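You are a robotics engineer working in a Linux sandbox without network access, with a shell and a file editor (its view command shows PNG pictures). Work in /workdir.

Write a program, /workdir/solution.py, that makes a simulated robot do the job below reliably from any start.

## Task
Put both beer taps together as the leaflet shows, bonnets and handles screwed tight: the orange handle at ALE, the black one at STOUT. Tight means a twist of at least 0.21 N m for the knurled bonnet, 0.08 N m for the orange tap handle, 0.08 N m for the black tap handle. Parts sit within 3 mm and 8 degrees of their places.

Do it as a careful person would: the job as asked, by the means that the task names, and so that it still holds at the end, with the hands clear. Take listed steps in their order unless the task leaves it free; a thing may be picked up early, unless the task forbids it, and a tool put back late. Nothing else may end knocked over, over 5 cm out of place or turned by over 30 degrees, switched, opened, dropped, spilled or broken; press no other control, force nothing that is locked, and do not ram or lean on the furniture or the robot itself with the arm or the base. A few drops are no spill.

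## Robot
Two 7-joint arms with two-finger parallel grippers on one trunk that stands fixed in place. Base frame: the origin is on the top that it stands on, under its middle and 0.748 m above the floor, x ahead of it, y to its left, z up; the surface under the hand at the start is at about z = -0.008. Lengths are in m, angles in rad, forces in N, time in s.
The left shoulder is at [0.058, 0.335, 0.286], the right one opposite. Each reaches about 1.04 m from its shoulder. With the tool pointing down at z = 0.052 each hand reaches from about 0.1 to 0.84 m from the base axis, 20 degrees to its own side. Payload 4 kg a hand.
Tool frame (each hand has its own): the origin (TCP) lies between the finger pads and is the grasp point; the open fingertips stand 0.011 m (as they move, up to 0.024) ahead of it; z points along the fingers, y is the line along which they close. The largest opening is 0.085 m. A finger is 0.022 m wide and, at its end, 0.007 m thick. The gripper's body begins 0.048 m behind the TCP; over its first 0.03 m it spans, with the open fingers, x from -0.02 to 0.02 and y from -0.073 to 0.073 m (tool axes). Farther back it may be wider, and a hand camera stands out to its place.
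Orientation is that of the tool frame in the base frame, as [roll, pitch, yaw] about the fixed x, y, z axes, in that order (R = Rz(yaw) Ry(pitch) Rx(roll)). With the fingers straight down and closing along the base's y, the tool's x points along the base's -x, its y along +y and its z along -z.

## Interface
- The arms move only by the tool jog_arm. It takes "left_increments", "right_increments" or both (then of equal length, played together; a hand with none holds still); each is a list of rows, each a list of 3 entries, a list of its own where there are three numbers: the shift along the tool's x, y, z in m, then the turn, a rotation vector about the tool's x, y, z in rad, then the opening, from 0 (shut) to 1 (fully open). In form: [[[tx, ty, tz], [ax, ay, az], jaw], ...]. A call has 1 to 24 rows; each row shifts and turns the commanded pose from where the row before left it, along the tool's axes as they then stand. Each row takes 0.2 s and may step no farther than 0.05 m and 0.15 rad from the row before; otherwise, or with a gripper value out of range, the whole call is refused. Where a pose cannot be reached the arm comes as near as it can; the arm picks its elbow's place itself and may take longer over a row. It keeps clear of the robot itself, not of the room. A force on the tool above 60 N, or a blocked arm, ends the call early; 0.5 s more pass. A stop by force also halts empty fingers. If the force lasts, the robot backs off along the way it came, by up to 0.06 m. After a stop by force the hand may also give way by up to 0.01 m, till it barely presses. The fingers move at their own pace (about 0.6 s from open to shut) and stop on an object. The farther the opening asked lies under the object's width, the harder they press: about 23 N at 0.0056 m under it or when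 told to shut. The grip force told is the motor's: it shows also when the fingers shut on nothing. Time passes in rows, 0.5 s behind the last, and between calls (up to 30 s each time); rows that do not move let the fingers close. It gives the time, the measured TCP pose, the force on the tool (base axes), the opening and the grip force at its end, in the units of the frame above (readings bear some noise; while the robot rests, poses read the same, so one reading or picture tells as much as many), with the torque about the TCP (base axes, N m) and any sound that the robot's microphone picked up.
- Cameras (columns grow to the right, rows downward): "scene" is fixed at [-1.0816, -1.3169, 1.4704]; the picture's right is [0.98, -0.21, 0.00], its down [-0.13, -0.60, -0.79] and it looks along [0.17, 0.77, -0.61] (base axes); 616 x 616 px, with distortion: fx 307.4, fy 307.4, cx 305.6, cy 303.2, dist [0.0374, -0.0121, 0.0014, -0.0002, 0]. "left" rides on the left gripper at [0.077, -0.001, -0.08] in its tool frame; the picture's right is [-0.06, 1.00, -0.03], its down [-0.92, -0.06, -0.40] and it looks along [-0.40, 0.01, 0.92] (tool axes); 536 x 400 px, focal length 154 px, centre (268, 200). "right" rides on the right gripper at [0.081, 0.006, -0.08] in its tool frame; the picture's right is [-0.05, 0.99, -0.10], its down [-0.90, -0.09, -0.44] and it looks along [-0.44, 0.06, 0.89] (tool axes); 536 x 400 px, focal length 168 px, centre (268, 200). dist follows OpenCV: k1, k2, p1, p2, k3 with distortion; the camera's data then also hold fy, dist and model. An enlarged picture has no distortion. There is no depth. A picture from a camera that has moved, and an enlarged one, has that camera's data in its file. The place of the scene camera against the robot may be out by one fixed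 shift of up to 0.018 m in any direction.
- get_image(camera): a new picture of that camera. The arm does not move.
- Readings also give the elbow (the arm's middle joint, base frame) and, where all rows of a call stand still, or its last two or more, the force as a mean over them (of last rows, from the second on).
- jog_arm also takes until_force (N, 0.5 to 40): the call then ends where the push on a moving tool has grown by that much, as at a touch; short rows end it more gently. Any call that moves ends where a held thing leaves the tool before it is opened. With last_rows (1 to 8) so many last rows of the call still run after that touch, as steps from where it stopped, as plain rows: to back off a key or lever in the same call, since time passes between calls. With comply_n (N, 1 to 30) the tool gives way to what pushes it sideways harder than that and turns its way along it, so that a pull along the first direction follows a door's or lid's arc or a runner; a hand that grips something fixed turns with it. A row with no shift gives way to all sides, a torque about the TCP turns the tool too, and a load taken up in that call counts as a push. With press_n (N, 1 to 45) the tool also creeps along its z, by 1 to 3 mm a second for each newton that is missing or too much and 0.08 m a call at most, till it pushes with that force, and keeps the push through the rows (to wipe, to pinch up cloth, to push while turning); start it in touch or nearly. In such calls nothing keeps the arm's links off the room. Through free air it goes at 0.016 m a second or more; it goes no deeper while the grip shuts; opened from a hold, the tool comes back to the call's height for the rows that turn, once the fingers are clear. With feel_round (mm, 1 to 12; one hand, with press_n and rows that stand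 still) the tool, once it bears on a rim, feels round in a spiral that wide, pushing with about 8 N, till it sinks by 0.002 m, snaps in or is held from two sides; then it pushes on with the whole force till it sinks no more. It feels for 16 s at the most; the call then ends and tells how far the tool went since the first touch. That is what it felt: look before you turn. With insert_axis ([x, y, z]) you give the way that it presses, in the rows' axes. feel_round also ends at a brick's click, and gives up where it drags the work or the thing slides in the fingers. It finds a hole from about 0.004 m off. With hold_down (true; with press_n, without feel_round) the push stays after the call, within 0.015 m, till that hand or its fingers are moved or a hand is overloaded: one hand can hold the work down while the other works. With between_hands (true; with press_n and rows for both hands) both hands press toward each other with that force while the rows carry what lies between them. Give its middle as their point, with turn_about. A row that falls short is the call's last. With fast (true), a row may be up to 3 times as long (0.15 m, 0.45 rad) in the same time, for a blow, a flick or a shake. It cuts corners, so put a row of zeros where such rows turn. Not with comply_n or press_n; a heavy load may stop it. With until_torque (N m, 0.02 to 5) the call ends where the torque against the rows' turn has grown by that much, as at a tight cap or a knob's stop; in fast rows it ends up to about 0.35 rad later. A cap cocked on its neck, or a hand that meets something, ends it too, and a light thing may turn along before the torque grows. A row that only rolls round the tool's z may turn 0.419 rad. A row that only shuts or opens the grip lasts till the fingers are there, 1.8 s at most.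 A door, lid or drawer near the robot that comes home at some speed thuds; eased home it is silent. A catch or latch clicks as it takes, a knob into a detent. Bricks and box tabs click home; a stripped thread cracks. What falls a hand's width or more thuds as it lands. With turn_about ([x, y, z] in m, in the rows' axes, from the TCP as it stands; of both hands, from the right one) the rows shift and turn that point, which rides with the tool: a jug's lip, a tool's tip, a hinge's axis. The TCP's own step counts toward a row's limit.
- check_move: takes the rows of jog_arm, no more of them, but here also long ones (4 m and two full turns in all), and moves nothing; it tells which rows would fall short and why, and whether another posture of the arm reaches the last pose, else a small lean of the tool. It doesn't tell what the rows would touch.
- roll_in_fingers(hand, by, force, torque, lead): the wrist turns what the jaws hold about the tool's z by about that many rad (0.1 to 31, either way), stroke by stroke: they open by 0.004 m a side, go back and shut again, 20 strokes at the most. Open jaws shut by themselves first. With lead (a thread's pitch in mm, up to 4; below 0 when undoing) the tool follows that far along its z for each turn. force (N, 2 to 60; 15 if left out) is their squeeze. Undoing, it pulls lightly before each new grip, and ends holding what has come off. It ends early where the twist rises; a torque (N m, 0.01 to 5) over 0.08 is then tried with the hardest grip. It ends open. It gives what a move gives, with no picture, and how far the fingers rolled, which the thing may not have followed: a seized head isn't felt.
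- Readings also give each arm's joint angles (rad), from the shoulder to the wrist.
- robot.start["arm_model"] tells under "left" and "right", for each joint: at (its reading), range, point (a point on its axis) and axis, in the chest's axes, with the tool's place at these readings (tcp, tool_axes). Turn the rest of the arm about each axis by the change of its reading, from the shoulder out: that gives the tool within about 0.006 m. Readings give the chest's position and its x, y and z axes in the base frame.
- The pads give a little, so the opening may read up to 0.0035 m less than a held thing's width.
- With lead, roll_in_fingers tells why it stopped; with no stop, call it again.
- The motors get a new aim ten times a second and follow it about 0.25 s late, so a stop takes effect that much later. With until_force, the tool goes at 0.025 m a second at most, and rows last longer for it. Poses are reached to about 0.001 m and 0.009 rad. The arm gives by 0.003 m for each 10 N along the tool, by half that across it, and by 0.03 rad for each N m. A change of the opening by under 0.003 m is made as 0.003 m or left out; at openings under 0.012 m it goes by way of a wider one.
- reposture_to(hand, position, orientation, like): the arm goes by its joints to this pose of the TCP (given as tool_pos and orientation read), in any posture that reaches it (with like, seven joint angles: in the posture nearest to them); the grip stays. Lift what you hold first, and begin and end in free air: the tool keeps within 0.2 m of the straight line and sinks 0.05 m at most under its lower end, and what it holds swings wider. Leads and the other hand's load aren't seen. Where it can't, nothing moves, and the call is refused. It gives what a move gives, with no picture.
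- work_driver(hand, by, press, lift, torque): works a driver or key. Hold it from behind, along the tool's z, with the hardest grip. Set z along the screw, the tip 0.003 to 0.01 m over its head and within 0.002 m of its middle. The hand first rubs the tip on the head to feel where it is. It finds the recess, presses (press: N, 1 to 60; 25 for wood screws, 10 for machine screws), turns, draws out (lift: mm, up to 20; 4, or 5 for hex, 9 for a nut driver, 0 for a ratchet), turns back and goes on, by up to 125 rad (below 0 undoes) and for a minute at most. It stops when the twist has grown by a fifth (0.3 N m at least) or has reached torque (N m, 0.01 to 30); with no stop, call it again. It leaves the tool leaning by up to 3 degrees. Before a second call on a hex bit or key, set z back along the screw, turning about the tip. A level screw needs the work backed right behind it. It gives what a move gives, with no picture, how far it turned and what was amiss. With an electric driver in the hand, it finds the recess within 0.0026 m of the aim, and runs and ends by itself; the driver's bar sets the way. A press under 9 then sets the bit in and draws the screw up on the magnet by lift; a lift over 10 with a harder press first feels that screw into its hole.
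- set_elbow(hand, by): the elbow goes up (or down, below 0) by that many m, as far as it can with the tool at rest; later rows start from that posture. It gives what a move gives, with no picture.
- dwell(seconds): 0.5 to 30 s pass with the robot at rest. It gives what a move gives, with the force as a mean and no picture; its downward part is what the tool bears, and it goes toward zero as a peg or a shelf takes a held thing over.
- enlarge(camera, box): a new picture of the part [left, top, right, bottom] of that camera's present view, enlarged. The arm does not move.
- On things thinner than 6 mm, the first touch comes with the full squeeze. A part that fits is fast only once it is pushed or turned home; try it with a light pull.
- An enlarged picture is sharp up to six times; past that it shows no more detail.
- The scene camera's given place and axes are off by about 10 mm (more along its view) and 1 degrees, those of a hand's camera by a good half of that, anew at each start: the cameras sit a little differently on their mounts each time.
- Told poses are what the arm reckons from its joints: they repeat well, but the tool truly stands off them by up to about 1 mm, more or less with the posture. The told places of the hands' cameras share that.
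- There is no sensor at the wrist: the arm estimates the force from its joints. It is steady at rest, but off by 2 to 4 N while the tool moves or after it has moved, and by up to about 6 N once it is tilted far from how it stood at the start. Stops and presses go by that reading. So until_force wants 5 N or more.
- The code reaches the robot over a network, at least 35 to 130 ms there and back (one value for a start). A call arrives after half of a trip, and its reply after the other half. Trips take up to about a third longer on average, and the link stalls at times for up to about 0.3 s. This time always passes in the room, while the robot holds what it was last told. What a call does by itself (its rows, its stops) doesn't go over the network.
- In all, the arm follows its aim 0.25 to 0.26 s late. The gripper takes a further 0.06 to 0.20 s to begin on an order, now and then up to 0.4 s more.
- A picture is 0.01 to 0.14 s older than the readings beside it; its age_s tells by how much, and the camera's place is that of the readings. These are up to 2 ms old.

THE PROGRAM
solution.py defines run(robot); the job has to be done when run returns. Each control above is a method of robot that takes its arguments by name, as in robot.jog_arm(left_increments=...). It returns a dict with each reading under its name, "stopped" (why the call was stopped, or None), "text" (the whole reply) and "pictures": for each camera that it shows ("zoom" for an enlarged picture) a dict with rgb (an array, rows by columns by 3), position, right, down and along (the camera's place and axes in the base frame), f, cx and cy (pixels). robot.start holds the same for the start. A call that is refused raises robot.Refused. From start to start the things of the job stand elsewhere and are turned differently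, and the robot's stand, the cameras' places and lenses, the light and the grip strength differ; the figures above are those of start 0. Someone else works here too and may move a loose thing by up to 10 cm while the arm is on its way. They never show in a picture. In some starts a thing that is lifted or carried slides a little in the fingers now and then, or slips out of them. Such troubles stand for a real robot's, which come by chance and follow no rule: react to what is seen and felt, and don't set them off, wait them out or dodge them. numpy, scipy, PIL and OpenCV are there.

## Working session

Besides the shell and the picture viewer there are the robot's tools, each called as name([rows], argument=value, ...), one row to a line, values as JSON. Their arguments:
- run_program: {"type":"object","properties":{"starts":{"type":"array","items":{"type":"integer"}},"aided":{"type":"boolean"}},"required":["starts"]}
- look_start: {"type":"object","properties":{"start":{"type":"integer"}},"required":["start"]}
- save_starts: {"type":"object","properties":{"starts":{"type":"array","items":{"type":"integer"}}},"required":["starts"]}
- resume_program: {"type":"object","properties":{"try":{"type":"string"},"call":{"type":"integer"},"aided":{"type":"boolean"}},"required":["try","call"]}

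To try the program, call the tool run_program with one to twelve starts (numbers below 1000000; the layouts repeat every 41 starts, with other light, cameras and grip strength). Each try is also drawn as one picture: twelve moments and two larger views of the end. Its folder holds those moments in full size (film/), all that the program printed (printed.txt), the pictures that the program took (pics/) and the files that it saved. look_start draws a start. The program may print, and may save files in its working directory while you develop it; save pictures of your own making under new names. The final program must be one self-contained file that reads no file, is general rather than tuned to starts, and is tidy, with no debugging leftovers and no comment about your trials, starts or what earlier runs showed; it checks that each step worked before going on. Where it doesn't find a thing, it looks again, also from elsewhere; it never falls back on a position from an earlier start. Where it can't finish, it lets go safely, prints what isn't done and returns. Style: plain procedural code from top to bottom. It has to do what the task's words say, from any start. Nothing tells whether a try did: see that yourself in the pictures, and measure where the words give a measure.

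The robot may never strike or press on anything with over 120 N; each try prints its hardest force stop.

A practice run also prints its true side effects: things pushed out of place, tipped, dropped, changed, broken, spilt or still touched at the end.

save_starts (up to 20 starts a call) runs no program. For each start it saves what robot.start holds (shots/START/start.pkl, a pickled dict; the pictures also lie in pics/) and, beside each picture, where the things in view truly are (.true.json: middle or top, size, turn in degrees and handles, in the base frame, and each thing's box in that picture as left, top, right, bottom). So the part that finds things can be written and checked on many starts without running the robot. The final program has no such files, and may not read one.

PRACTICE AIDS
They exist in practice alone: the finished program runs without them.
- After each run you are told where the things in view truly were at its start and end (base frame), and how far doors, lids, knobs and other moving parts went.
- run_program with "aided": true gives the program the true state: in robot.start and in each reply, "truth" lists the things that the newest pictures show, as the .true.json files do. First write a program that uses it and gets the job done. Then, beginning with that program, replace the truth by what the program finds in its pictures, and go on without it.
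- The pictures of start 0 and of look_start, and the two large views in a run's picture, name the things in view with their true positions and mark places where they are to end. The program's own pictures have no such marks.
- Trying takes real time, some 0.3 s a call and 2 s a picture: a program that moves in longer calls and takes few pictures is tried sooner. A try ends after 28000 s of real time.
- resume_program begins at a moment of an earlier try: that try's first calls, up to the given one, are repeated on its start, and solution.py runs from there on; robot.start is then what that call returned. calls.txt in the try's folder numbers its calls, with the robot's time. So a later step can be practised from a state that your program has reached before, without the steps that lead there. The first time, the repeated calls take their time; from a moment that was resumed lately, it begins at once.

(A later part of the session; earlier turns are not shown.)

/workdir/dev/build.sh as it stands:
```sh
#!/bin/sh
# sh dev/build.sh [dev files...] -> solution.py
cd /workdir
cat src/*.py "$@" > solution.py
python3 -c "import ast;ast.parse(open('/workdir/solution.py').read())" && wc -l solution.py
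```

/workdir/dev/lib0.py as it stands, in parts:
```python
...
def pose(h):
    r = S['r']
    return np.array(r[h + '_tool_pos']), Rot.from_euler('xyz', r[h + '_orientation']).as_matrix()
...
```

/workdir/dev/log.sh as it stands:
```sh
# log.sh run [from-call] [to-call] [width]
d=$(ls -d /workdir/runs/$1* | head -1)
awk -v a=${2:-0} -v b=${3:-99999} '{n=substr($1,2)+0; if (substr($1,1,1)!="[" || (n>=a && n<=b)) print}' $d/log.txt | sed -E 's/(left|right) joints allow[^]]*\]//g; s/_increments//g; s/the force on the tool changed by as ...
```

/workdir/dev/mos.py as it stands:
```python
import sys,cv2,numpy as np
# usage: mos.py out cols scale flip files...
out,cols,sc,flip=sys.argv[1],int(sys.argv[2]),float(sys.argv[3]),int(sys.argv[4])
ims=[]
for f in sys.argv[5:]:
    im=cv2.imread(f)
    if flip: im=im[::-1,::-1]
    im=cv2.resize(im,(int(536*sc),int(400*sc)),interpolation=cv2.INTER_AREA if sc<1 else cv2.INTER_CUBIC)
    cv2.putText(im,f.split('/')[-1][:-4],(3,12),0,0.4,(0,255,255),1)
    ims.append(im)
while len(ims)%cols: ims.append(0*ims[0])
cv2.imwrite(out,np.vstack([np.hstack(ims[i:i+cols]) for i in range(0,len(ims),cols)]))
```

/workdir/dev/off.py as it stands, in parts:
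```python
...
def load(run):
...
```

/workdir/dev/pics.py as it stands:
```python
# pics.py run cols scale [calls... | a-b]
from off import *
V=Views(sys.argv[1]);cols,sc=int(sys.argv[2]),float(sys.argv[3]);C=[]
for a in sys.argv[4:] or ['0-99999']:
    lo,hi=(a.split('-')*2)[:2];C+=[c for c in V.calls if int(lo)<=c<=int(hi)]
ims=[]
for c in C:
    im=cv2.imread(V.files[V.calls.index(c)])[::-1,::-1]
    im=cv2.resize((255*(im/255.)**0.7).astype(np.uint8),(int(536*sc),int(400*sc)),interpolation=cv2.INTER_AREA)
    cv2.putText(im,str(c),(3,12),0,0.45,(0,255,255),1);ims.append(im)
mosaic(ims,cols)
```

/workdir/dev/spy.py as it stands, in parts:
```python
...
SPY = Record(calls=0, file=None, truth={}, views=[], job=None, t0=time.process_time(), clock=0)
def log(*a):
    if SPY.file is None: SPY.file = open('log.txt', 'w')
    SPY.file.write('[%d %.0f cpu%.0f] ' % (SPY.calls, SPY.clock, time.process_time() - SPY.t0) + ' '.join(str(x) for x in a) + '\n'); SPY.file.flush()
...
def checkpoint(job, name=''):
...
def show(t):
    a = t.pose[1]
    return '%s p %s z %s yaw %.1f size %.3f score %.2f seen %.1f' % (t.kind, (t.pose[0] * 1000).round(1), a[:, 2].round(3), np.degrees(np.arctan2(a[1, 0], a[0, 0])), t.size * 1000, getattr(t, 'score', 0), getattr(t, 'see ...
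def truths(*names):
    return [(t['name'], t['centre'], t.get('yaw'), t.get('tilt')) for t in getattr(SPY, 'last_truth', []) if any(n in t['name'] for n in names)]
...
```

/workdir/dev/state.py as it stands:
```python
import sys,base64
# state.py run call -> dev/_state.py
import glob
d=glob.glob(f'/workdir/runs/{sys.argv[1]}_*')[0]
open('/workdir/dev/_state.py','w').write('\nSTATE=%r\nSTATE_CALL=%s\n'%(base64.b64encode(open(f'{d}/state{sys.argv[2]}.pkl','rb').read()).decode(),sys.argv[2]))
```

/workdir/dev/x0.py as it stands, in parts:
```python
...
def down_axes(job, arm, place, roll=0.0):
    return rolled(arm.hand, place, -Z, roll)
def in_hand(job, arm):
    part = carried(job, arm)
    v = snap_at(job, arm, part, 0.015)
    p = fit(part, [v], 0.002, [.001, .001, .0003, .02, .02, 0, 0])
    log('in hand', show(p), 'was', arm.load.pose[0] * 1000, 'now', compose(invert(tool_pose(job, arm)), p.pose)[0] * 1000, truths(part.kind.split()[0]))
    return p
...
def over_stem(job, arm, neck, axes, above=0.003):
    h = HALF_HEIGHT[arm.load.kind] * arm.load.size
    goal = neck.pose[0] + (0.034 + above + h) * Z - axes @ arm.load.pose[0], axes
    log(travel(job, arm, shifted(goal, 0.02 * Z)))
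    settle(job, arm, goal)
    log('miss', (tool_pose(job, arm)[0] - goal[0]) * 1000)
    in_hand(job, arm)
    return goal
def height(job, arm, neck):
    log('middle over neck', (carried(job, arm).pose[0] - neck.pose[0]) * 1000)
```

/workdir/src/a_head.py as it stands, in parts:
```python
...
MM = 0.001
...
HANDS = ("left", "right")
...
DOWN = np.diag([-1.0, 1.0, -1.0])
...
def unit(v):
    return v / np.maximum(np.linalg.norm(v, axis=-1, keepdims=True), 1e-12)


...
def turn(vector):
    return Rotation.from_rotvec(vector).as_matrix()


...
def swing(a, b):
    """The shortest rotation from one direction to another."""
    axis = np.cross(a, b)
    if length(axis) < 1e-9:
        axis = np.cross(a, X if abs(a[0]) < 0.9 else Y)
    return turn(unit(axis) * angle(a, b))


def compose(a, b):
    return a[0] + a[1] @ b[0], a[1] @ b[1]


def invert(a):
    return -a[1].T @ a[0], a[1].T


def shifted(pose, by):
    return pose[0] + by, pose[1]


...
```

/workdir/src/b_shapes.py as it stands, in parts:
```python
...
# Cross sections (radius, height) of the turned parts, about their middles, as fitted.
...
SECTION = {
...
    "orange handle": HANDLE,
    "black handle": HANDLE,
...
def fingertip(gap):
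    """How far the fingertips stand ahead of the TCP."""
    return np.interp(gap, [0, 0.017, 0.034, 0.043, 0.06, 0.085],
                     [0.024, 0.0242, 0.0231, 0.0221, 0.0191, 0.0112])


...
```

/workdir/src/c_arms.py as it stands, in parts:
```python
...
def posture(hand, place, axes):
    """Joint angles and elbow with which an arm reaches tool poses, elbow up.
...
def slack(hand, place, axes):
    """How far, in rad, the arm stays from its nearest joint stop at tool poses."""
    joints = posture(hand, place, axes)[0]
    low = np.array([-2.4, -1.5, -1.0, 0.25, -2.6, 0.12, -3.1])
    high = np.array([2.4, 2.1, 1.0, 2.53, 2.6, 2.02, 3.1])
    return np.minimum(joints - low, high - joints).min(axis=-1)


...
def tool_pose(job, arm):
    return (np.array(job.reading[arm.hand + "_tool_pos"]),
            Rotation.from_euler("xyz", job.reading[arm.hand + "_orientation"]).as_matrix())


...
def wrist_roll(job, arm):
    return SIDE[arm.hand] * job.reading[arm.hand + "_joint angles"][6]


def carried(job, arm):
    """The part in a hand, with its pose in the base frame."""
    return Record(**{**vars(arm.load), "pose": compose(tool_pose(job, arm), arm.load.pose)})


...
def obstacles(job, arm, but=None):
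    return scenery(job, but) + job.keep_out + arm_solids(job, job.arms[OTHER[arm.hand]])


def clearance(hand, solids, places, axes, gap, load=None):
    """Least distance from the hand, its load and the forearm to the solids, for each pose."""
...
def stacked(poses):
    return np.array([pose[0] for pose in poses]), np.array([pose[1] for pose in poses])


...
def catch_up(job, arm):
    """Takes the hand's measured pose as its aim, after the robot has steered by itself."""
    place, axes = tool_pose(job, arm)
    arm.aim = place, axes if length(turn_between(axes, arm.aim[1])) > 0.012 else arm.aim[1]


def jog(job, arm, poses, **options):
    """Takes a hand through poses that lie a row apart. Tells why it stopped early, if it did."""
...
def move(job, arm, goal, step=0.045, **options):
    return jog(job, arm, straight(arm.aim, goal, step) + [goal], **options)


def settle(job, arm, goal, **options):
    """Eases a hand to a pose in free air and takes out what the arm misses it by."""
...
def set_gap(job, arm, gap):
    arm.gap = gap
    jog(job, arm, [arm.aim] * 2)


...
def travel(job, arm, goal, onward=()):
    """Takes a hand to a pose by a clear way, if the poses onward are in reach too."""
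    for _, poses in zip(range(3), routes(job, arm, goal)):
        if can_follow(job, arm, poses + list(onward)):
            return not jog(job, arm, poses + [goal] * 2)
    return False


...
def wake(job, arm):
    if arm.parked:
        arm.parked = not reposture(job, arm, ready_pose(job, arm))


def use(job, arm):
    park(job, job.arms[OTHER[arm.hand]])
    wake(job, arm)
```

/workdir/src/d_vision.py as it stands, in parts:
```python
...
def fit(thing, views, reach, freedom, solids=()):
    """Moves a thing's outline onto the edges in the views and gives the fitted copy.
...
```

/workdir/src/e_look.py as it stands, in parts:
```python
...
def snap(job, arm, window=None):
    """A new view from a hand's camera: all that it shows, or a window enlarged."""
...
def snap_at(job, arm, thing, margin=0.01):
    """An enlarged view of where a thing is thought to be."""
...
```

```bash
cd /workdir; python3 - <<'E'
s=open('/workdir/src/b_shapes.py').read()
a=s.index('BALL = ');b=s.index('    "orange handle": HANDLE')
s=s[:a]+'''BALL = [(6.8 * np.sin(a), -11.5 + 6.8 * np.cos(a)) for a in np.linspace(0.61, 2.6, 7)]
HANDLE = [(0.1, 52.5), (6.2, 52.5), (12.9, 43.2), (13.3, 41.5), (13.1, 30.0), (8.6, -24.0),
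          (9.5, -35.2), (9.4, -35.22), (9.4, -52.5), (4.1, -52.5)]
SECTION = {
    "lever": [(0.1, 30.0), (3.0, 30.0), (3.9, 28.7), *BALL, (0.1, -18.3)],
    "washer": [(4.45, -2.5), (4.45, 2.5), (9.87, 2.5), (9.87, -2.5)],
    "bonnet": [(4.85, 5.0), (4.85, 8.5), (14.2, 8.5), (14.75, 6.2), (14.75, -8.5),
               (10.2, -8.5), (10.2, 5.0)],
    "collar": [(4.45, -5.0), (4.45, 5.0), (9.07, 5.0), (9.07, -5.0)],
'''+s[b:]
open('/workdir/src/b_shapes.py','w').write(s)
E
cat > dev/e6.py <<'E'
def grip_pose(size, width, at, depth, tilt=0.0, spin=0.0, aside=0.0):
    axes = turn(spin * Z) @ DOWN @ turn(tilt * Y)
    return at * size * Z - axes @ [aside * MM, 0, fingertip(width) - depth * MM], axes
def test(job):
    right = job.arms['right']; size = 0.996 * MM
    left = job.arms['left']
    neck = right.necks[1]
    part = Record(kind='black handle', pose=(np.array([0.444, 0.1427, 0.004]), turn(np.radians(-178) * Z) @ turn(np.radians(-88) * X)), size=size)
    G = [compose(part.pose, grip_pose(size, 0.02, -12, 8, t, s)) for t in (np.pi / 2, -np.pi / 2) for s in np.arange(24) * np.pi / 12]
    G = [g for g in G if g[1][2, 2] < -0.99]
    log([(slack('left', *g), clearance('left', obstacles(job, left), *stacked([g]), 0.04)) for g in G])
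    g = max(G, key=lambda g: clearance('left', obstacles(job, left), *stacked([shifted(g, 0.03 * Z)]), 0.04))
    left.gap = 0.04
    log(travel(job, left, shifted(g, 0.04 * Z)))
    settle(job, left, g)
    set_gap(job, left, 0)
    left.load = Record(kind=part.kind, size=size, pose=compose(invert(tool_pose(job, left)), part.pose))
    move(job, left, shifted(g, 0.04 * Z), 0.01)
    in_hand(job, left)
    axis = unit(np.array([0, -1.0, 1.0])); spot = np.array([0.33, 0, 0.36])
    P = [compose((spot, swing(Z, axis) @ turn(s * Z)), invert(left.load.pose)) for s in np.arange(24) * np.pi / 12]
    p = min(P, key=lambda p: p[1][2, 2])
    log('slack', slack('left', *p), posture('left', *p)[0], travel(job, left, p), job.reading['left_joint angles'])
    in_hand(job, left)
    part = carried(job, left)
    wake(job, right)
    G = [compose(part.pose, grip_pose(size, 0.0265, 36, 12, 0, s)) for s in np.arange(12) * np.pi / 6]
    c = clearance('right', obstacles(job, right), *stacked(G), 0.045); sl = slack('right', *stacked(G))
    log(c, sl)
    g = G[np.argmax(c + 0.01 * np.minimum(sl, 0.5) - (sl < 0.1))]
    right.gap = 0.045
    log(travel(job, right, shifted(g, -0.06 * g[1][:, 2])), job.reading['right_joint angles'])
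    v = snap_at(job, right, part, 0.015)
    seen = fit(part, [v], 0.003, [.001, .001, .001, .02, .02, .02, 0]); log(show(part), show(seen), truths('black'))
    job.robot.get_image(camera='scene'); SPY.views.append(dict(SPY.views[-1], call=SPY.calls))
    settle(job, right, g)
    set_gap(job, right, 0)
    set_gap(job, left, 0.045)
    right.load, left.load = Record(kind=part.kind, size=size, pose=compose(invert(tool_pose(job, right)), part.pose)), None
    move(job, left, shifted(left.aim, -0.07 * left.aim[1][:, 2]))
    in_hand(job, right)
    part = carried(job, right)
    seen = fit(part, [snap_at(job, left, part, 0.015), snap_at(job, right, part, 0.015)], 0.003, [.001, .001, .001, .02, .02, .02, 0]); log(show(part), show(seen), truths('black'))
    use(job, right)
    arm = right
    goal = over_stem(job, arm, neck, down_axes(job, arm, neck.pose[0], -2.6))
    checkpoint(job)
    log(move(job, arm, shifted(goal, -0.03 * Z), 0.003, until_force=6))
    height(job, arm, neck); in_hand(job, arm)
    for k in range(3):
        a = arm.aim
        log(jog(job, arm, [(a[0], a[1] @ turn(0.3 * (i + 1) * Z)) for i in range(6)], press_n=4, until_torque=0.2))
        height(job, arm, neck)
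    in_hand(job, arm)
E
python3 dev/state.py 016 235; sh dev/build.sh dev/spy.py dev/_state.py dev/x0.py dev/e6.py
```

```text
952 solution.py
```

resume_program(try="016_start0", call=235, aided=true)

```text
start 0: the program ran to its end; ended at 492 s after 40 calls; force stops 0; side effects: tap handle stout is still touched; picture: runs/017_start0/film.png
truly, at the start (base frame, m): tap lever middle [0.409, 0.261, 0.029], turned 68.0 degrees; bearing washer middle [0.357, 0.292, 0.02], turned -117.0 degrees; brass collar middle [0.294, 0.327, -0.003], turned 1.0 degrees; tap lever middle [0.374, -0.293, 0.029], turned 78.0 degrees; bearing washer middle [0.317, -0.271, 0.02], turned -116.0 degrees; brass collar middle [0.344, -0.057, -0.003], turned -145.0 degrees; knurled bonnet middle [0.185, 0.22, 0.0], turned -23.0 degrees; orange tap handle middle [0.503, -0.368, 0.004], turned -4.0 degrees; black tap handle middle [0.444, 0.143, 0.004], turned -170.0 degrees; tap leaflet middle [0.571, -0.06, 0.126], turned -97.0 degrees; drying board middle [0.364, 0.23, 0.007], turned -112.0 degrees; drying board middle [0.335, -0.331, 0.007], turned -102.0 degrees
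truly, at the end (base frame, m): tap lever middle [0.409, 0.261, 0.029], turned 68.0 degrees; brass collar middle [0.254, -0.115, 0.095], turned 113.0 degrees; knurled bonnet middle [0.254, -0.115, 0.081], turned 139.0 degrees; orange tap handle middle [0.503, -0.368, 0.004], turned -4.0 degrees; knurled bonnet middle [0.151, -0.272, 0.0], turned -36.0 degrees; black tap handle middle [0.253, -0.115, 0.157], turned -127.0 degrees; drying board middle [0.335, -0.331, 0.007], turned -102.0 degrees; tap leaflet middle [0.571, -0.06, 0.126], turned -97.0 degrees; drying board middle [0.364, 0.23, 0.007], turned -112.0 degrees
```

```bash
cd /workdir; ls runs | tail -2; sh dev/log.sh 017 0 9999 330 | grep -v "jog_arm {'[a-z]*': [0-9]*} .*| *$" | grep -v "reposture"; python3 dev/pics.py 17 5 0.55
```

```text
016_start0
017_start0
[235 0 cpu0] [(np.float64(0.3475105321421924), array([-0.0213])), (np.float64(0.3475105321421924), array([-0.0213]))]
[238 429 cpu0] True
[243 436 cpu0] in hand black handle p [443.9 140.   44.4] z [ 0.035 -0.999 -0.   ] yaw -178.0 size 0.996 score 0.54 seen 1.0 was [12.1534  0.0289 16.3467] now [14.8614  0.3002 16.286 ] [('black tap handle', [0.444, 0.14, 0.044], -177.0, 90)]
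[245 439 cpu1] slack 0.5482408562866834 [ 0.3299 -0.0084 -0.      1.9818 -0.8651  1.0613  1.643 ] True [-0.175, 0.007, -0.504, 1.967, -0.859, 1.063, 1.641]
[246 439 cpu1] in hand black handle p [329.7  -1.7 360. ] z [ 0.005 -0.714  0.7  ] yaw 180.0 size 0.996 score 0.46 seen 1.0 was [12.1534  0.0289 16.3467] now [12.7627 -0.1473 16.6856] [('black tap handle', [0.33, -0.003, 0.361], -112.0, 47)]
[247 443 cpu1] [0.0095 0.0089 0.0154 0.0148 0.0154 0.0088 0.0095 0.0089 0.0226 0.0274 0.0226 0.0088] [ 0.6069  0.6069  0.6069  0.6069  0.6069  0.4499 -0.0095  0.5141  0.6069  0.6069  0.6069  0.6069]
[249 448 cpu1] True [0.049, -0.087, -0.059, 1.822, -0.808, 1.382, -1.527]
[250 448 cpu1] black handle p [329.6  -1.  359.8] z [-0.001 -0.708  0.706] yaw 180.0 size 0.996 score 0.00 seen 0.0 black handle p [329.7  -1.  360.1] z [ 0.003 -0.726  0.688] yaw -179.9 size 0.996 score 0.68 seen 1.0 [('black tap handle', [0.33, -0.003, 0.361], -111.0, 47)]
[257 456 cpu1] in hand black handle p [329.8  -2.1 360.3] z [ 0.004 -0.725  0.688] yaw 180.0 size 0.996 score 0.73 seen 1.0 was [-0.2819  0.0078 47.1707] now [ 0.1631 -0.2339 45.9242] [('black tap handle', [0.33, -0.003, 0.361], -111.0, 47)]
[259 456 cpu1] black handle p [329.6  -0.9 359.8] z [-0.001 -0.708  0.706] yaw 180.0 size 0.996 score 0.00 seen 0.0 black handle p [329.8  -2.8 360.5] z [ 0.001 -0.729  0.685] yaw -179.9 size 0.996 score 0.63 seen 2.0 [('black tap handle', [0.33, -0.003, 0.361], -111.0, 47)]
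[265 476 cpu1] True
[268 480 cpu1] miss [-0.2872  0.2533 -0.0403]
[269 480 cpu1] in hand black handle p [ 253.  -114.2  170.1] z [-0.008 -0.007  1.   ] yaw 107.2 size 0.996 score 0.56 seen 1.0 was [-0.2819  0.0078 47.1707] now [ 0.2    -0.2328 47.3591] [('black tap handle', [0.252, -0.114, 0.172], -178.0, 1)]
[269 480 cpu1] CHECKPOINT 269 
[270 482 cpu1]   . jog_arm {'right': 12, 'until_force': 6} p [0.2532, -0.1149, 0.2038] F [-1.0, 0.9, 1.4] M [-0.08, -0.1, 0.0] gap 0.0264 22.4 |  stopped in row 7 (right hand): TOUCH
[270 482 cpu1] stopped in row 7 (right hand): TOUCH
[270 482 cpu1] middle over neck [-0.2096 -0.5742 75.5498]
[271 482 cpu1] in hand black handle p [ 252.7 -115.   156.5] z [ 0.    -0.003  1.   ] yaw 107.2 size 0.996 score 0.56 seen 1.0 was [-0.2819  0.0078 47.1707] now [ 0.5059 -0.056  47.3421] [('black tap handle', [0.252, -0.115, 0.159], -178.0, 1)]
[272 486 cpu1]   . jog_arm {'right': 6, 'press_n': 4, 'until_torque': 0.2} p [0.2538, -0.1145, 0.2034] F [1.5, 0.6, 1.6] M [0.23, 0.12, 0.03] gap 0.0264 22.9 | 
[272 486 cpu1] None
[272 486 cpu1] middle over neck [ 0.3412 -0.6065 75.1501]
[273 489 cpu1]   . jog_arm {'right': 6, 'press_n': 4, 'until_torque': 0.2} p [0.2536, -0.1147, 0.203] F [0.6, 0.7, 3.4] M [-0.06, -0.06, -0.08] gap 0.0264 23.2 | 
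[273 489 cpu1] None
[273 489 cpu1] middle over neck [-0.253  -0.5881 74.7494]
[274 492 cpu1]   . jog_arm {'right': 6, 'press_n': 4, 'until_torque': 0.2} p [0.2537, -0.1141, 0.2025] F [0.2, 0.3, 5.5] M [0.09, -0.03, -0.02] gap 0.0264 23.0 | 
[274 492 cpu1] None
[274 492 cpu1] middle over neck [ 0.0848  0.25   74.2493]
[275 492 cpu1] in hand black handle p [ 253.3 -114.7  155.2] z [0.006 0.008 1.   ] yaw 157.3 size 0.996 score 0.55 seen 1.0 was [-0.2819  0.0078 47.1707] now [ 0.558   0.1046 47.3078] [('black tap handle', [0.253, -0.115, 0.157], -127.0, 1)]
[275 492 cpu1] CHECKPOINT 275 end
```

View /workdir/v.png

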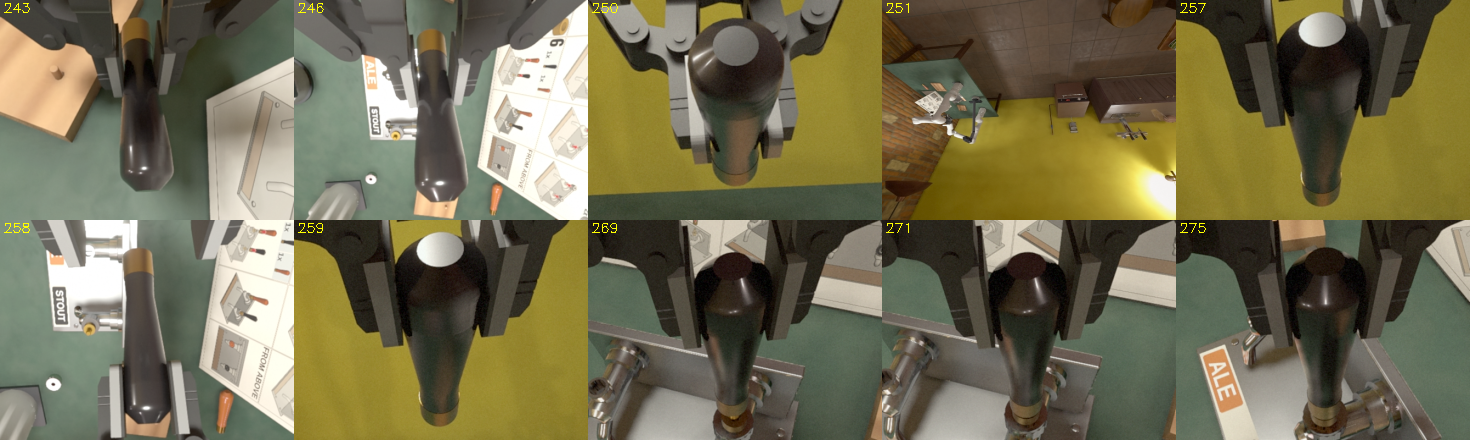

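```bash
cd /workdir
cat > dev/e7.py <<'E'
def yawlog(job, arm, what='black'):
    snap(job, arm, [200, 120, 334, 220])
    log('   TRUTH', [t for t in truths(what, 'lever') if t[1][2] > 0.05], 'tool yaw %.1f' % np.degrees(job.reading[arm.hand + '_orientation'][2]))
def test(job):
    arm = job.arms['right']; size = 0.996 * MM
    neck = arm.necks[1]
    for stroke in range(7):
        set_gap(job, arm, 0.036)
        catch_up(job, arm)
        back = wrist_roll(job, arm); log('roll', back)
        a = arm.aim
        if stroke == 0: z0 = a[0][2]
        a = np.array([*neck.pose[0][:2], z0]), a[1]
        jog(job, arm, [(a[0], a[1] @ turn(-0.4 * (i + 1) * Z)) for i in range(13)]) if False else (jog(job, arm, [a] + [(a[0], a[1] @ turn(-0.4 * (i + 1) * Z)) for i in range(13)]))
        set_gap(job, arm, 0)
        a = arm.aim; y0 = tool_pose(job, arm)[1]
        stop = jog(job, arm, [(a[0], a[1] @ turn(0.4 * (i + 1) * Z)) for i in range(13)], press_n=3, until_torque=0.15)
        z0 = tool_pose(job, arm)[0][2]
        height(job, arm, neck); yawlog(job, arm)
        if stop: break
    checkpoint(job)
    for sign, tq in ((1, .15), (1, .15), (1, .18), (-1, .1), (-1, .12), (-1, .15), (1, .2), (1, .25), (1, .3), (1, .35), (1, .5)):
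        set_gap(job, arm, 0.036); set_gap(job, arm, 0)
        a = arm.aim
        jog(job, arm, [(a[0], a[1] @ turn(sign * 0.03 * (i + 1) * Z)) for i in range(15)], until_torque=tq)
        yawlog(job, arm)
E
python3 dev/state.py 017 275; sh dev/build.sh dev/spy.py dev/_state.py dev/x0.py dev/e7.py
```

```text
924 solution.py
```

resume_program(try="017_start0", call=275, aided=true)

```text
start 0: the program ran to its end; ended at 582 s after 49 calls; force stops 0; side effects: tap handle stout is still touched; picture: runs/018_start0/film.png
truly, at the start (base frame, m): tap lever middle [0.409, 0.261, 0.029], turned 68.0 degrees; bearing washer middle [0.357, 0.292, 0.02], turned -117.0 degrees; brass collar middle [0.294, 0.327, -0.003], turned 1.0 degrees; tap lever middle [0.374, -0.293, 0.029], turned 78.0 degrees; bearing washer middle [0.317, -0.271, 0.02], turned -116.0 degrees; brass collar middle [0.344, -0.057, -0.003], turned -145.0 degrees; knurled bonnet middle [0.185, 0.22, 0.0], turned -23.0 degrees; orange tap handle middle [0.503, -0.368, 0.004], turned -4.0 degrees; black tap handle middle [0.444, 0.143, 0.004], turned -170.0 degrees; tap leaflet middle [0.571, -0.06, 0.126], turned -97.0 degrees; drying board middle [0.364, 0.23, 0.007], turned -112.0 degrees; drying board middle [0.335, -0.331, 0.007], turned -102.0 degrees
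truly, at the end (base frame, m): tap lever middle [0.409, 0.261, 0.029], turned 68.0 degrees; bearing washer middle [0.357, 0.292, 0.02], turned -117.0 degrees; brass collar middle [0.254, -0.114, 0.095], turned 114.0 degrees; brass collar middle [0.344, -0.057, -0.003], turned -145.0 degrees; knurled bonnet middle [0.254, -0.115, 0.081], turned 139.0 degrees; orange tap handle middle [0.503, -0.368, 0.004], turned -4.0 degrees; knurled bonnet middle [0.151, -0.272, 0.0], turned -36.0 degrees; black tap handle middle [0.254, -0.114, 0.157], turned -24.0 degrees; drying board middle [0.335, -0.331, 0.007], turned -102.0 degrees; tap leaflet middle [0.571, -0.06, 0.126], turned -97.0 degrees; drying board middle [0.364, 0.23, 0.007], turned -112.0 degrees
```

```bash
cd /workdir; sh dev/log.sh 018 0 9999 230 | grep -v "jog_arm {'[a-z]*': [0-9]*} .*| *$" | sed "s/jog_arm {'right': //; s/black tap handle//; s/(right hand): the torque.*//"
```

```text
[276 496 cpu0] roll 2.791
[279 508 cpu0]   . 13, 'press_n': 3, 'until_torque': 0.15} p [0.2537, -0.1137, 0.2038] F [0.2, 2.2, 0.4] M [-0.21, -0.15, 0.02] gap 0.0264 22.8 |  stopped in row 5 
[279 508 cpu0] middle over neck [ 0.155   0.1485 75.5501]
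[280 508 cpu0]    TRUTH [('', [0.254, -0.114, 0.157], 121.0, 1)] tool yaw 77.0
[280 508 cpu0] CHECKPOINT 280 
[283 514 cpu0]   . 15, 'until_torque': 0.15} p [0.2541, -0.1136, 0.2037] F [-0.7, 1.2, -0.9] M [-0.1, -0.14, -0.06] gap 0.0264 23.2 | 
[284 514 cpu0]    TRUTH [('', [0.254, -0.114, 0.157], 95.0, 0)] tool yaw 51.3
[287 521 cpu0]   . 15, 'until_torque': 0.15} p [0.2539, -0.1139, 0.2037] F [0.4, 0.8, 1.7] M [-0.03, 0.09, -0.04] gap 0.0264 23.4 | 
[288 521 cpu0]    TRUTH [('', [0.253, -0.115, 0.157], 70.0, 0)] tool yaw 25.4
[291 528 cpu0]   . 15, 'until_torque': 0.18} p [0.2541, -0.1138, 0.2036] F [-0.2, -0.7, 0.7] M [-0.09, -0.12, -0.03] gap 0.0264 23.1 | 
[292 528 cpu0]    TRUTH [('', [0.253, -0.114, 0.157], 44.0, 0)] tool yaw -0.4
[295 533 cpu0]   . 15, 'until_torque': 0.1} p [0.2541, -0.1137, 0.2037] F [-0.6, 0.4, 2.5] M [-0.01, -0.06, -0.1] gap 0.0264 22.8 |  stopped in row 6 
[296 533 cpu0]    TRUTH [('', [0.254, -0.114, 0.157], 53.0, 0)] tool yaw 7.8
[299 540 cpu0]   . 15, 'until_torque': 0.12} p [0.2538, -0.1137, 0.2038] F [-0.9, -0.1, 0.6] M [0.19, -0.12, -0.16] gap 0.0264 22.7 | 
[300 540 cpu0]    TRUTH [('', [0.253, -0.114, 0.157], 78.0, 0)] tool yaw 33.4
[303 548 cpu0]   . 15, 'until_torque': 0.15} p [0.2539, -0.1133, 0.2039] F [-0.8, 1.3, 0.8] M [-0.17, 0.01, -0.12] gap 0.0264 22.7 | 
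[304 548 cpu0]    TRUTH [('', [0.254, -0.114, 0.157], 104.0, 0)] tool yaw 59.3
[307 554 cpu0]   . 15, 'until_torque': 0.2} p [0.2546, -0.1133, 0.2037] F [-1.3, 0.1, 0.4] M [0.12, -0.21, -0.09] gap 0.0264 22.4 | 
[308 554 cpu0]    TRUTH [('', [0.254, -0.114, 0.157], 77.0, 0)] tool yaw 33.6
[311 561 cpu0]   . 15, 'until_torque': 0.25} p [0.2543, -0.1132, 0.2037] F [-0.2, 0.3, 0.9] M [-0.09, 0.02, -0.12] gap 0.0264 22.9 | 
[312 561 cpu0]    TRUTH [('', [0.253, -0.114, 0.157], 52.0, 1)] tool yaw 7.7
[315 568 cpu0]   . 15, 'until_torque': 0.3} p [0.2541, -0.1136, 0.2036] F [0.1, 1.4, 0.3] M [-0.16, 0.13, -0.07] gap 0.0264 23.3 | 
[316 568 cpu0]    TRUTH [('', [0.254, -0.114, 0.157], 27.0, 0)] tool yaw -18.1
[319 575 cpu0]   . 15, 'until_torque': 0.35} p [0.2538, -0.1138, 0.2039] F [-0.5, 0.2, 0.5] M [-0.08, -0.1, 0.02] gap 0.0264 22.8 | 
[320 575 cpu1]    TRUTH [('', [0.254, -0.114, 0.157], 1.0, 0)] tool yaw -43.9
[323 581 cpu1]   . 15, 'until_torque': 0.5} p [0.2538, -0.1137, 0.2038] F [0.1, 1.0, -1.2] M [-0.08, -0.02, -0.26] gap 0.0264 22.7 | 
[324 581 cpu1]    TRUTH [('', [0.254, -0.114, 0.157], -24.0, 0)] tool yaw -69.6
[324 581 cpu1] CHECKPOINT 324 end
```

```bash
cd /workdir; sh dev/log.sh 018 276 279 200; cat > dev/e7.py <<'E'
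def yawlog(job, arm, what='black'):
    snap(job, arm, [200, 120, 334, 220])
    log('   TRUTH', [t for t in truths(what, 'lever') if t[1][2] > 0.05], 'tool yaw %.1f' % np.degrees(job.reading[arm.hand + '_orientation'][2]))
def test(job):
    arm = job.arms['right']; size = 0.996 * MM
    neck = arm.necks[1]
    for k in range(5):
        job.reading = job.robot.roll_in_fingers(hand='right', by=31, force=20, torque=0.14, lead=1.5)
        catch_up(job, arm); yawlog(job, arm)
        if job.reading['stopped']: break
    checkpoint(job)
    for sign, tq in ((1, .15), (1, .15), (1, .2), (1, .25), (-1, .15), (1, .3), (1, .35), (1, .5), (1, .5)):
        set_gap(job, arm, 0.036); set_gap(job, arm, 0)
        a = arm.aim
        jog(job, arm, [(a[0], a[1] @ turn(sign * 0.03 * (i + 1) * Z)) for i in range(15)], until_torque=tq)
        yawlog(job, arm)
E
sh dev/build.sh dev/spy.py dev/_state.py dev/x0.py dev/e7.py
```

```text
[276 496 cpu0]   . jog_arm {'right': 2} p [0.2533, -0.1144, 0.204] F [-1.3, 0.8, -1.0] M [0.02, -0.11, 0.02] gap 0.0363 0.1 | 
[276 496 cpu0] roll 2.791
[277 501 cpu0]   . jog_arm {'right': 14} p [0.2538, -0.1141, 0.2041] F [-0.7, -0.5, 0.2] M [0.16, -0.11, -0.11] gap 0.0363 0.0 | 
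[278 502 cpu0]   . jog_arm {'right': 2} p [0.2538, -0.114, 0.2042] F [-0.8, -0.4, 0.5] M [0.15, -0.12, -0.1] gap 0.0264 23.3 | 
[279 508 cpu0]   . jog_arm {'right': 13, 'press_n': 3, 'until_torque': 0.15} p [0.2537, -0.1137, 0.2038] F [0.2, 2.2, 0.4] M [-0.21, -0.15, 0.02] gap 0.0264 22.8 |  stopped in row 5 (right hand): the 
[279 508 cpu0] middle over neck [ 0.155   0.1485 75.5501]
914 solution.py
```

resume_program(try="017_start0", call=275, aided=true)

```text
start 0: the program ran to its end; ended at 657 s after 40 calls; force stops 0; side effects: tap handle stout is still touched; picture: runs/019_start0/film.png
truly, at the start (base frame, m): tap lever middle [0.409, 0.261, 0.029], turned 68.0 degrees; bearing washer middle [0.357, 0.292, 0.02], turned -117.0 degrees; brass collar middle [0.294, 0.327, -0.003], turned 1.0 degrees; tap lever middle [0.374, -0.293, 0.029], turned 78.0 degrees; bearing washer middle [0.317, -0.271, 0.02], turned -116.0 degrees; brass collar middle [0.344, -0.057, -0.003], turned -145.0 degrees; knurled bonnet middle [0.185, 0.22, 0.0], turned -23.0 degrees; orange tap handle middle [0.503, -0.368, 0.004], turned -4.0 degrees; black tap handle middle [0.444, 0.143, 0.004], turned -170.0 degrees; tap leaflet middle [0.571, -0.06, 0.126], turned -97.0 degrees; drying board middle [0.364, 0.23, 0.007], turned -112.0 degrees; drying board middle [0.335, -0.331, 0.007], turned -102.0 degrees
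truly, at the end (base frame, m): tap lever middle [0.409, 0.261, 0.029], turned 68.0 degrees; brass collar middle [0.254, -0.114, 0.095], turned 114.0 degrees; knurled bonnet middle [0.254, -0.115, 0.081], turned 139.0 degrees; orange tap handle middle [0.503, -0.368, 0.004], turned -4.0 degrees; knurled bonnet middle [0.151, -0.272, 0.0], turned -36.0 degrees; black tap handle middle [0.253, -0.114, 0.154], turned 79.0 degrees; drying board middle [0.335, -0.331, 0.007], turned -102.0 degrees; tap leaflet middle [0.571, -0.06, 0.126], turned -97.0 degrees; drying board middle [0.364, 0.23, 0.007], turned -112.0 degrees
```

```bash
cd /workdir; sh dev/log.sh 019 0 9999 330 | grep -v "jog_arm {'[a-z]*': [0-9]*} .*| *$" | sed "s/jog_arm {'right': //; s/black tap handle//; s/(right hand): the torque.*//"
```

```text
[276 553 cpu0]   . roll_in_fingers {'hand': 'right', 'by': 31, 'force': 20, 'torque': 0.14, 'lead': 1.5} p [0.2544, -0.1148, 0.2033] F [0.6, 0.3, 0.5] M [-0.11, 0.09, -0.1] gap 0.0393 0.0 | fingers rolled: 12.392 strokes: 5
[277 553 cpu0]    TRUTH [('', [0.253, -0.115, 0.155], -119.0, 0)] tool yaw -102.0
[278 606 cpu0]   . roll_in_fingers {'hand': 'right', 'by': 31, 'force': 20, 'torque': 0.14, 'lead': 1.5} p [0.2534, -0.1148, 0.2013] F [0.1, 0.4, 0.5] M [-0.03, -0.07, 0.02] gap 0.0393 0.0 | fingers rolled: 8.762 strokes: 5 stopped: the twist at the wrist rose to the torque asked for
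[279 606 cpu0]    TRUTH [('', [0.254, -0.115, 0.153], 84.0, 0)] tool yaw -23.2
[279 606 cpu0] CHECKPOINT 279 
[282 610 cpu0]   . 15, 'until_torque': 0.15} p [0.2533, -0.1146, 0.2013] F [0.8, 0.0, -0.1] M [-0.01, 0.06, 0.13] gap 0.0267 22.4 |  stopped in row 4 
[283 610 cpu0]    TRUTH [('', [0.254, -0.115, 0.153], 80.0, 0)] tool yaw -26.7
[286 614 cpu0]   . 15, 'until_torque': 0.15} p [0.2532, -0.1144, 0.2014] F [0.7, 1.5, -1.7] M [-0.13, 0.02, 0.08] gap 0.0267 22.9 |  stopped in row 4 
[287 614 cpu0]    TRUTH [('', [0.254, -0.115, 0.153], 80.0, 0)] tool yaw -31.3
[290 618 cpu0]   . 15, 'until_torque': 0.2} p [0.2529, -0.1142, 0.2014] F [-0.3, -1.6, -0.8] M [0.24, -0.11, 0.15] gap 0.0264 23.1 |  stopped in row 4 
[291 618 cpu0]    TRUTH [('', [0.254, -0.115, 0.153], 80.0, 0)] tool yaw -35.4
[294 623 cpu0]   . 15, 'until_torque': 0.25} p [0.2528, -0.1139, 0.2014] F [-1.0, 0.2, 1.8] M [0.03, -0.24, 0.07] gap 0.0264 22.8 |  stopped in row 5 
[295 623 cpu0]    TRUTH [('', [0.254, -0.115, 0.153], 79.0, 0)] tool yaw -41.1
[298 628 cpu0]   . 15, 'until_torque': 0.15} p [0.2529, -0.114, 0.2015] F [0.4, 1.2, 1.0] M [-0.15, -0.08, -0.31] gap 0.0267 22.8 |  stopped in row 9 
[299 628 cpu0]    TRUTH [('', [0.254, -0.115, 0.153], 97.0, 0)] tool yaw -28.2
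[302 634 cpu0]   . 15, 'until_torque': 0.3} p [0.2528, -0.1137, 0.2015] F [0.3, 0.6, 1.0] M [0.0, -0.15, 0.05] gap 0.0267 22.3 |  stopped in row 11 
[303 634 cpu0]    TRUTH [('', [0.253, -0.114, 0.153], 80.0, 0)] tool yaw -43.9
[306 640 cpu0]   . 15, 'until_torque': 0.35} p [0.2528, -0.1134, 0.2014] F [-0.8, 0.6, 1.5] M [0.05, -0.16, 0.19] gap 0.0264 22.7 |  stopped in row 9 
[307 640 cpu0]    TRUTH [('', [0.253, -0.114, 0.153], 79.0, 0)] tool yaw -57.7
[310 648 cpu0]   . 15, 'until_torque': 0.5} p [0.2529, -0.113, 0.2012] F [-0.1, -0.3, 2.0] M [0.19, -0.09, 0.16] gap 0.0267 22.6 | 
[311 648 cpu0]    TRUTH [('', [0.253, -0.114, 0.154], 79.0, 0)] tool yaw -83.3
[314 656 cpu0]   . 15, 'until_torque': 0.5} p [0.2531, -0.1135, 0.2011] F [-0.2, -1.8, -0.2] M [0.25, 0.1, 0.07] gap 0.0264 23.2 | 
[315 656 cpu0]    TRUTH [('', [0.253, -0.114, 0.154], 79.0, 1)] tool yaw -109.2
[315 656 cpu1] CHECKPOINT 315 end
```

```bash
cd /workdir
cat > dev/q.py <<'E'
from off import *
def truth(s):
    T={}
    for f in glob.glob(f'shots/{s}/pics/*.true.json'):
        j=json.load(open(f));j=j if isinstance(j,list) else j.get('things',j)
        for t in j: T[(t['name'],tuple(t['centre']))]=t
    return list(T.values())
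for s in range(40):
    T=truth(s);L=[t for t in T if 'leaflet' in t['name']][0]
    d=pickle.load(open(f'shots/{s}/start.pkl','rb'))
    R=turn(np.radians(L['yaw'])*Z);n=R[:,1];c=np.array(L['centre']);w=c@n+L['size'][1]/2
    P=np.array([(np.array(t['centre'])-c)@R for t in T if t is not L and 'board' not in t['name']])
    print(s,'yaw',L['yaw'],'back: %.2f'%w,'room at (.33,+-.25): %.2f'%min(w-n@[.33,y,0] for y in (.25,-.25)),'start hands %.2f'%min(w-n@d[h+'_tool_pos'] for h in HANDS),'parts along %.2f %.2f out %.2f %.2f'%(P[:,0].min(),P[:,0].max(),P[:,1].min(),P[:,1].max()),len(P))
E
python3 dev/q.py; python3 dev/mos.py v.png 4 0.7 1 shots/{1,3,8,6,39,14,22,27}/pics/000_left.png
```

```text
0 yaw -97.0 back: 0.67 room at (.33,+-.25): 0.31 start hands 0.21 parts along -0.35 0.31 out -0.42 -0.03 9
1 yaw -94.0 back: 0.64 room at (.33,+-.25): 0.29 start hands 0.15 parts along -0.15 0.17 out -0.38 -0.13 6
2 yaw -101.0 back: 0.72 room at (.33,+-.25): 0.35 start hands 0.34 parts along -0.38 0.30 out -0.48 -0.18 10
3 yaw -85.0 back: 0.69 room at (.33,+-.25): 0.34 start hands 0.14 parts along -0.29 0.30 out -0.45 -0.20 10
4 yaw -81.0 back: 0.62 room at (.33,+-.25): 0.26 start hands 0.11 parts along -0.38 0.23 out -0.32 -0.06 10
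5 yaw -72.0 back: 0.65 room at (.33,+-.25): 0.26 start hands 0.14 parts along -0.44 0.23 out -0.42 -0.11 10
6 yaw -88.0 back: 0.63 room at (.33,+-.25): 0.30 start hands 0.22 parts along -0.38 0.34 out -0.42 -0.13 10
7 yaw -87.0 back: 0.70 room at (.33,+-.25): 0.35 start hands 0.21 parts along -0.43 0.27 out -0.42 -0.18 9
8 yaw -100.0 back: 0.65 room at (.33,+-.25): 0.28 start hands 0.29 parts along -0.20 0.37 out -0.43 -0.12 10
9 yaw -82.0 back: 0.65 room at (.33,+-.25): 0.29 start hands 0.24 parts along -0.43 0.33 out -0.41 -0.16 10
10 yaw -92.0 back: 0.65 room at (.33,+-.25): 0.31 start hands 0.18 parts along -0.26 0.39 out -0.40 -0.18 10
11 yaw -79.0 back: 0.72 room at (.33,+-.25): 0.35 start hands 0.23 parts along -0.29 0.39 out -0.45 -0.24 10
12 yaw -79.0 back: 0.72 room at (.33,+-.25): 0.34 start hands 0.19 parts along -0.32 0.45 out -0.44 -0.24 10
13 yaw -84.0 back: 0.71 room at (.33,+-.25): 0.35 start hands 0.27 parts along -0.35 0.30 out -0.41 -0.18 10
14 yaw -84.0 back: 0.65 room at (.33,+-.25): 0.29 start hands 0.20 parts along -0.23 0.45 out -0.43 -0.15 10
15 yaw -101.0 back: 0.67 room at (.33,+-.25): 0.29 start hands 0.21 parts along -0.17 0.49 out -0.43 -0.14 10
16 yaw -100.0 back: 0.69 room at (.33,+-.25): 0.33 start hands 0.18 parts along -0.31 0.37 out -0.43 -0.18 7
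17 yaw -77.0 back: 0.62 room at (.33,+-.25): 0.25 start hands 0.12 parts along -0.54 0.18 out -0.41 -0.10 10
18 yaw -88.0 back: 0.72 room at (.33,+-.25): 0.38 start hands 0.27 parts along -0.19 0.39 out -0.42 -0.17 9
19 yaw -67.0 back: 0.62 room at (.33,+-.25): 0.22 start hands 0.24 parts along -0.44 0.23 out -0.43 -0.15 9
20 yaw -92.0 back: 0.73 room at (.33,+-.25): 0.39 start hands 0.29 parts along -0.40 0.17 out -0.43 -0.21 10
21 yaw -89.0 back: 0.64 room at (.33,+-.25): 0.30 start hands 0.17 parts along -0.43 0.18 out -0.35 -0.06 9
22 yaw -99.0 back: 0.70 room at (.33,+-.25): 0.34 start hands 0.30 parts along -0.08 0.60 out -0.42 -0.14 10
23 yaw -107.0 back: 0.73 room at (.33,+-.25): 0.34 start hands 0.20 parts along -0.20 0.38 out -0.41 -0.16 10
24 yaw -93.0 back: 0.58 room at (.33,+-.25): 0.24 start hands 0.12 parts along -0.10 0.39 out -0.32 -0.04 9
25 yaw -69.0 back: 0.72 room at (.33,+-.25): 0.33 start hands 0.14 parts along -0.37 0.33 out -0.48 -0.16 10
26 yaw -82.0 back: 0.71 room at (.33,+-.25): 0.35 start hands 0.27 parts along -0.32 0.28 out -0.41 -0.15 10
27 yaw -73.0 back: 0.68 room at (.33,+-.25): 0.29 start hands 0.16 parts along -0.48 0.14 out -0.48 -0.15 10
28 yaw -109.0 back: 0.68 room at (.33,+-.25): 0.29 start hands 0.33 parts along -0.31 0.34 out -0.48 -0.20 10
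29 yaw -90.0 back: 0.67 room at (.33,+-.25): 0.34 start hands 0.19 parts along -0.40 0.21 out -0.40 -0.18 10
30 yaw -94.0 back: 0.70 room at (.33,+-.25): 0.36 start hands 0.23 parts along -0.23 0.37 out -0.41 -0.16 10
31 yaw -79.0 back: 0.71 room at (.33,+-.25): 0.34 start hands 0.21 parts along -0.43 0.26 out -0.39 -0.14 10
32 yaw -93.0 back: 0.64 room at (.33,+-.25): 0.30 start hands 0.22 parts along -0.29 0.34 out -0.36 -0.17 10
33 yaw -77.0 back: 0.65 room at (.33,+-.25): 0.27 start hands 0.15 parts along -0.27 0.35 out -0.40 -0.18 10
34 yaw -94.0 back: 0.64 room at (.33,+-.25): 0.29 start hands 0.15 parts along -0.42 0.26 out -0.42 -0.14 8
35 yaw -95.0 back: 0.58 room at (.33,+-.25): 0.23 start hands 0.13 parts along -0.30 0.39 out -0.28 -0.14 9
36 yaw -106.0 back: 0.69 room at (.33,+-.25): 0.30 start hands 0.16 parts along -0.19 0.42 out -0.49 -0.16 10
37 yaw -89.0 back: 0.60 room at (.33,+-.25): 0.27 start hands 0.14 parts along -0.11 0.44 out -0.33 -0.14 8
38 yaw -95.0 back: 0.73 room at (.33,+-.25): 0.38 start hands 0.29 parts along -0.22 0.42 out -0.43 -0.22 10
39 yaw -178.0 back: 0.40 room at (.33,+-.25): 0.14 start hands 0.20 parts along -0.29 0.33 out -0.42 -0.18 9
```

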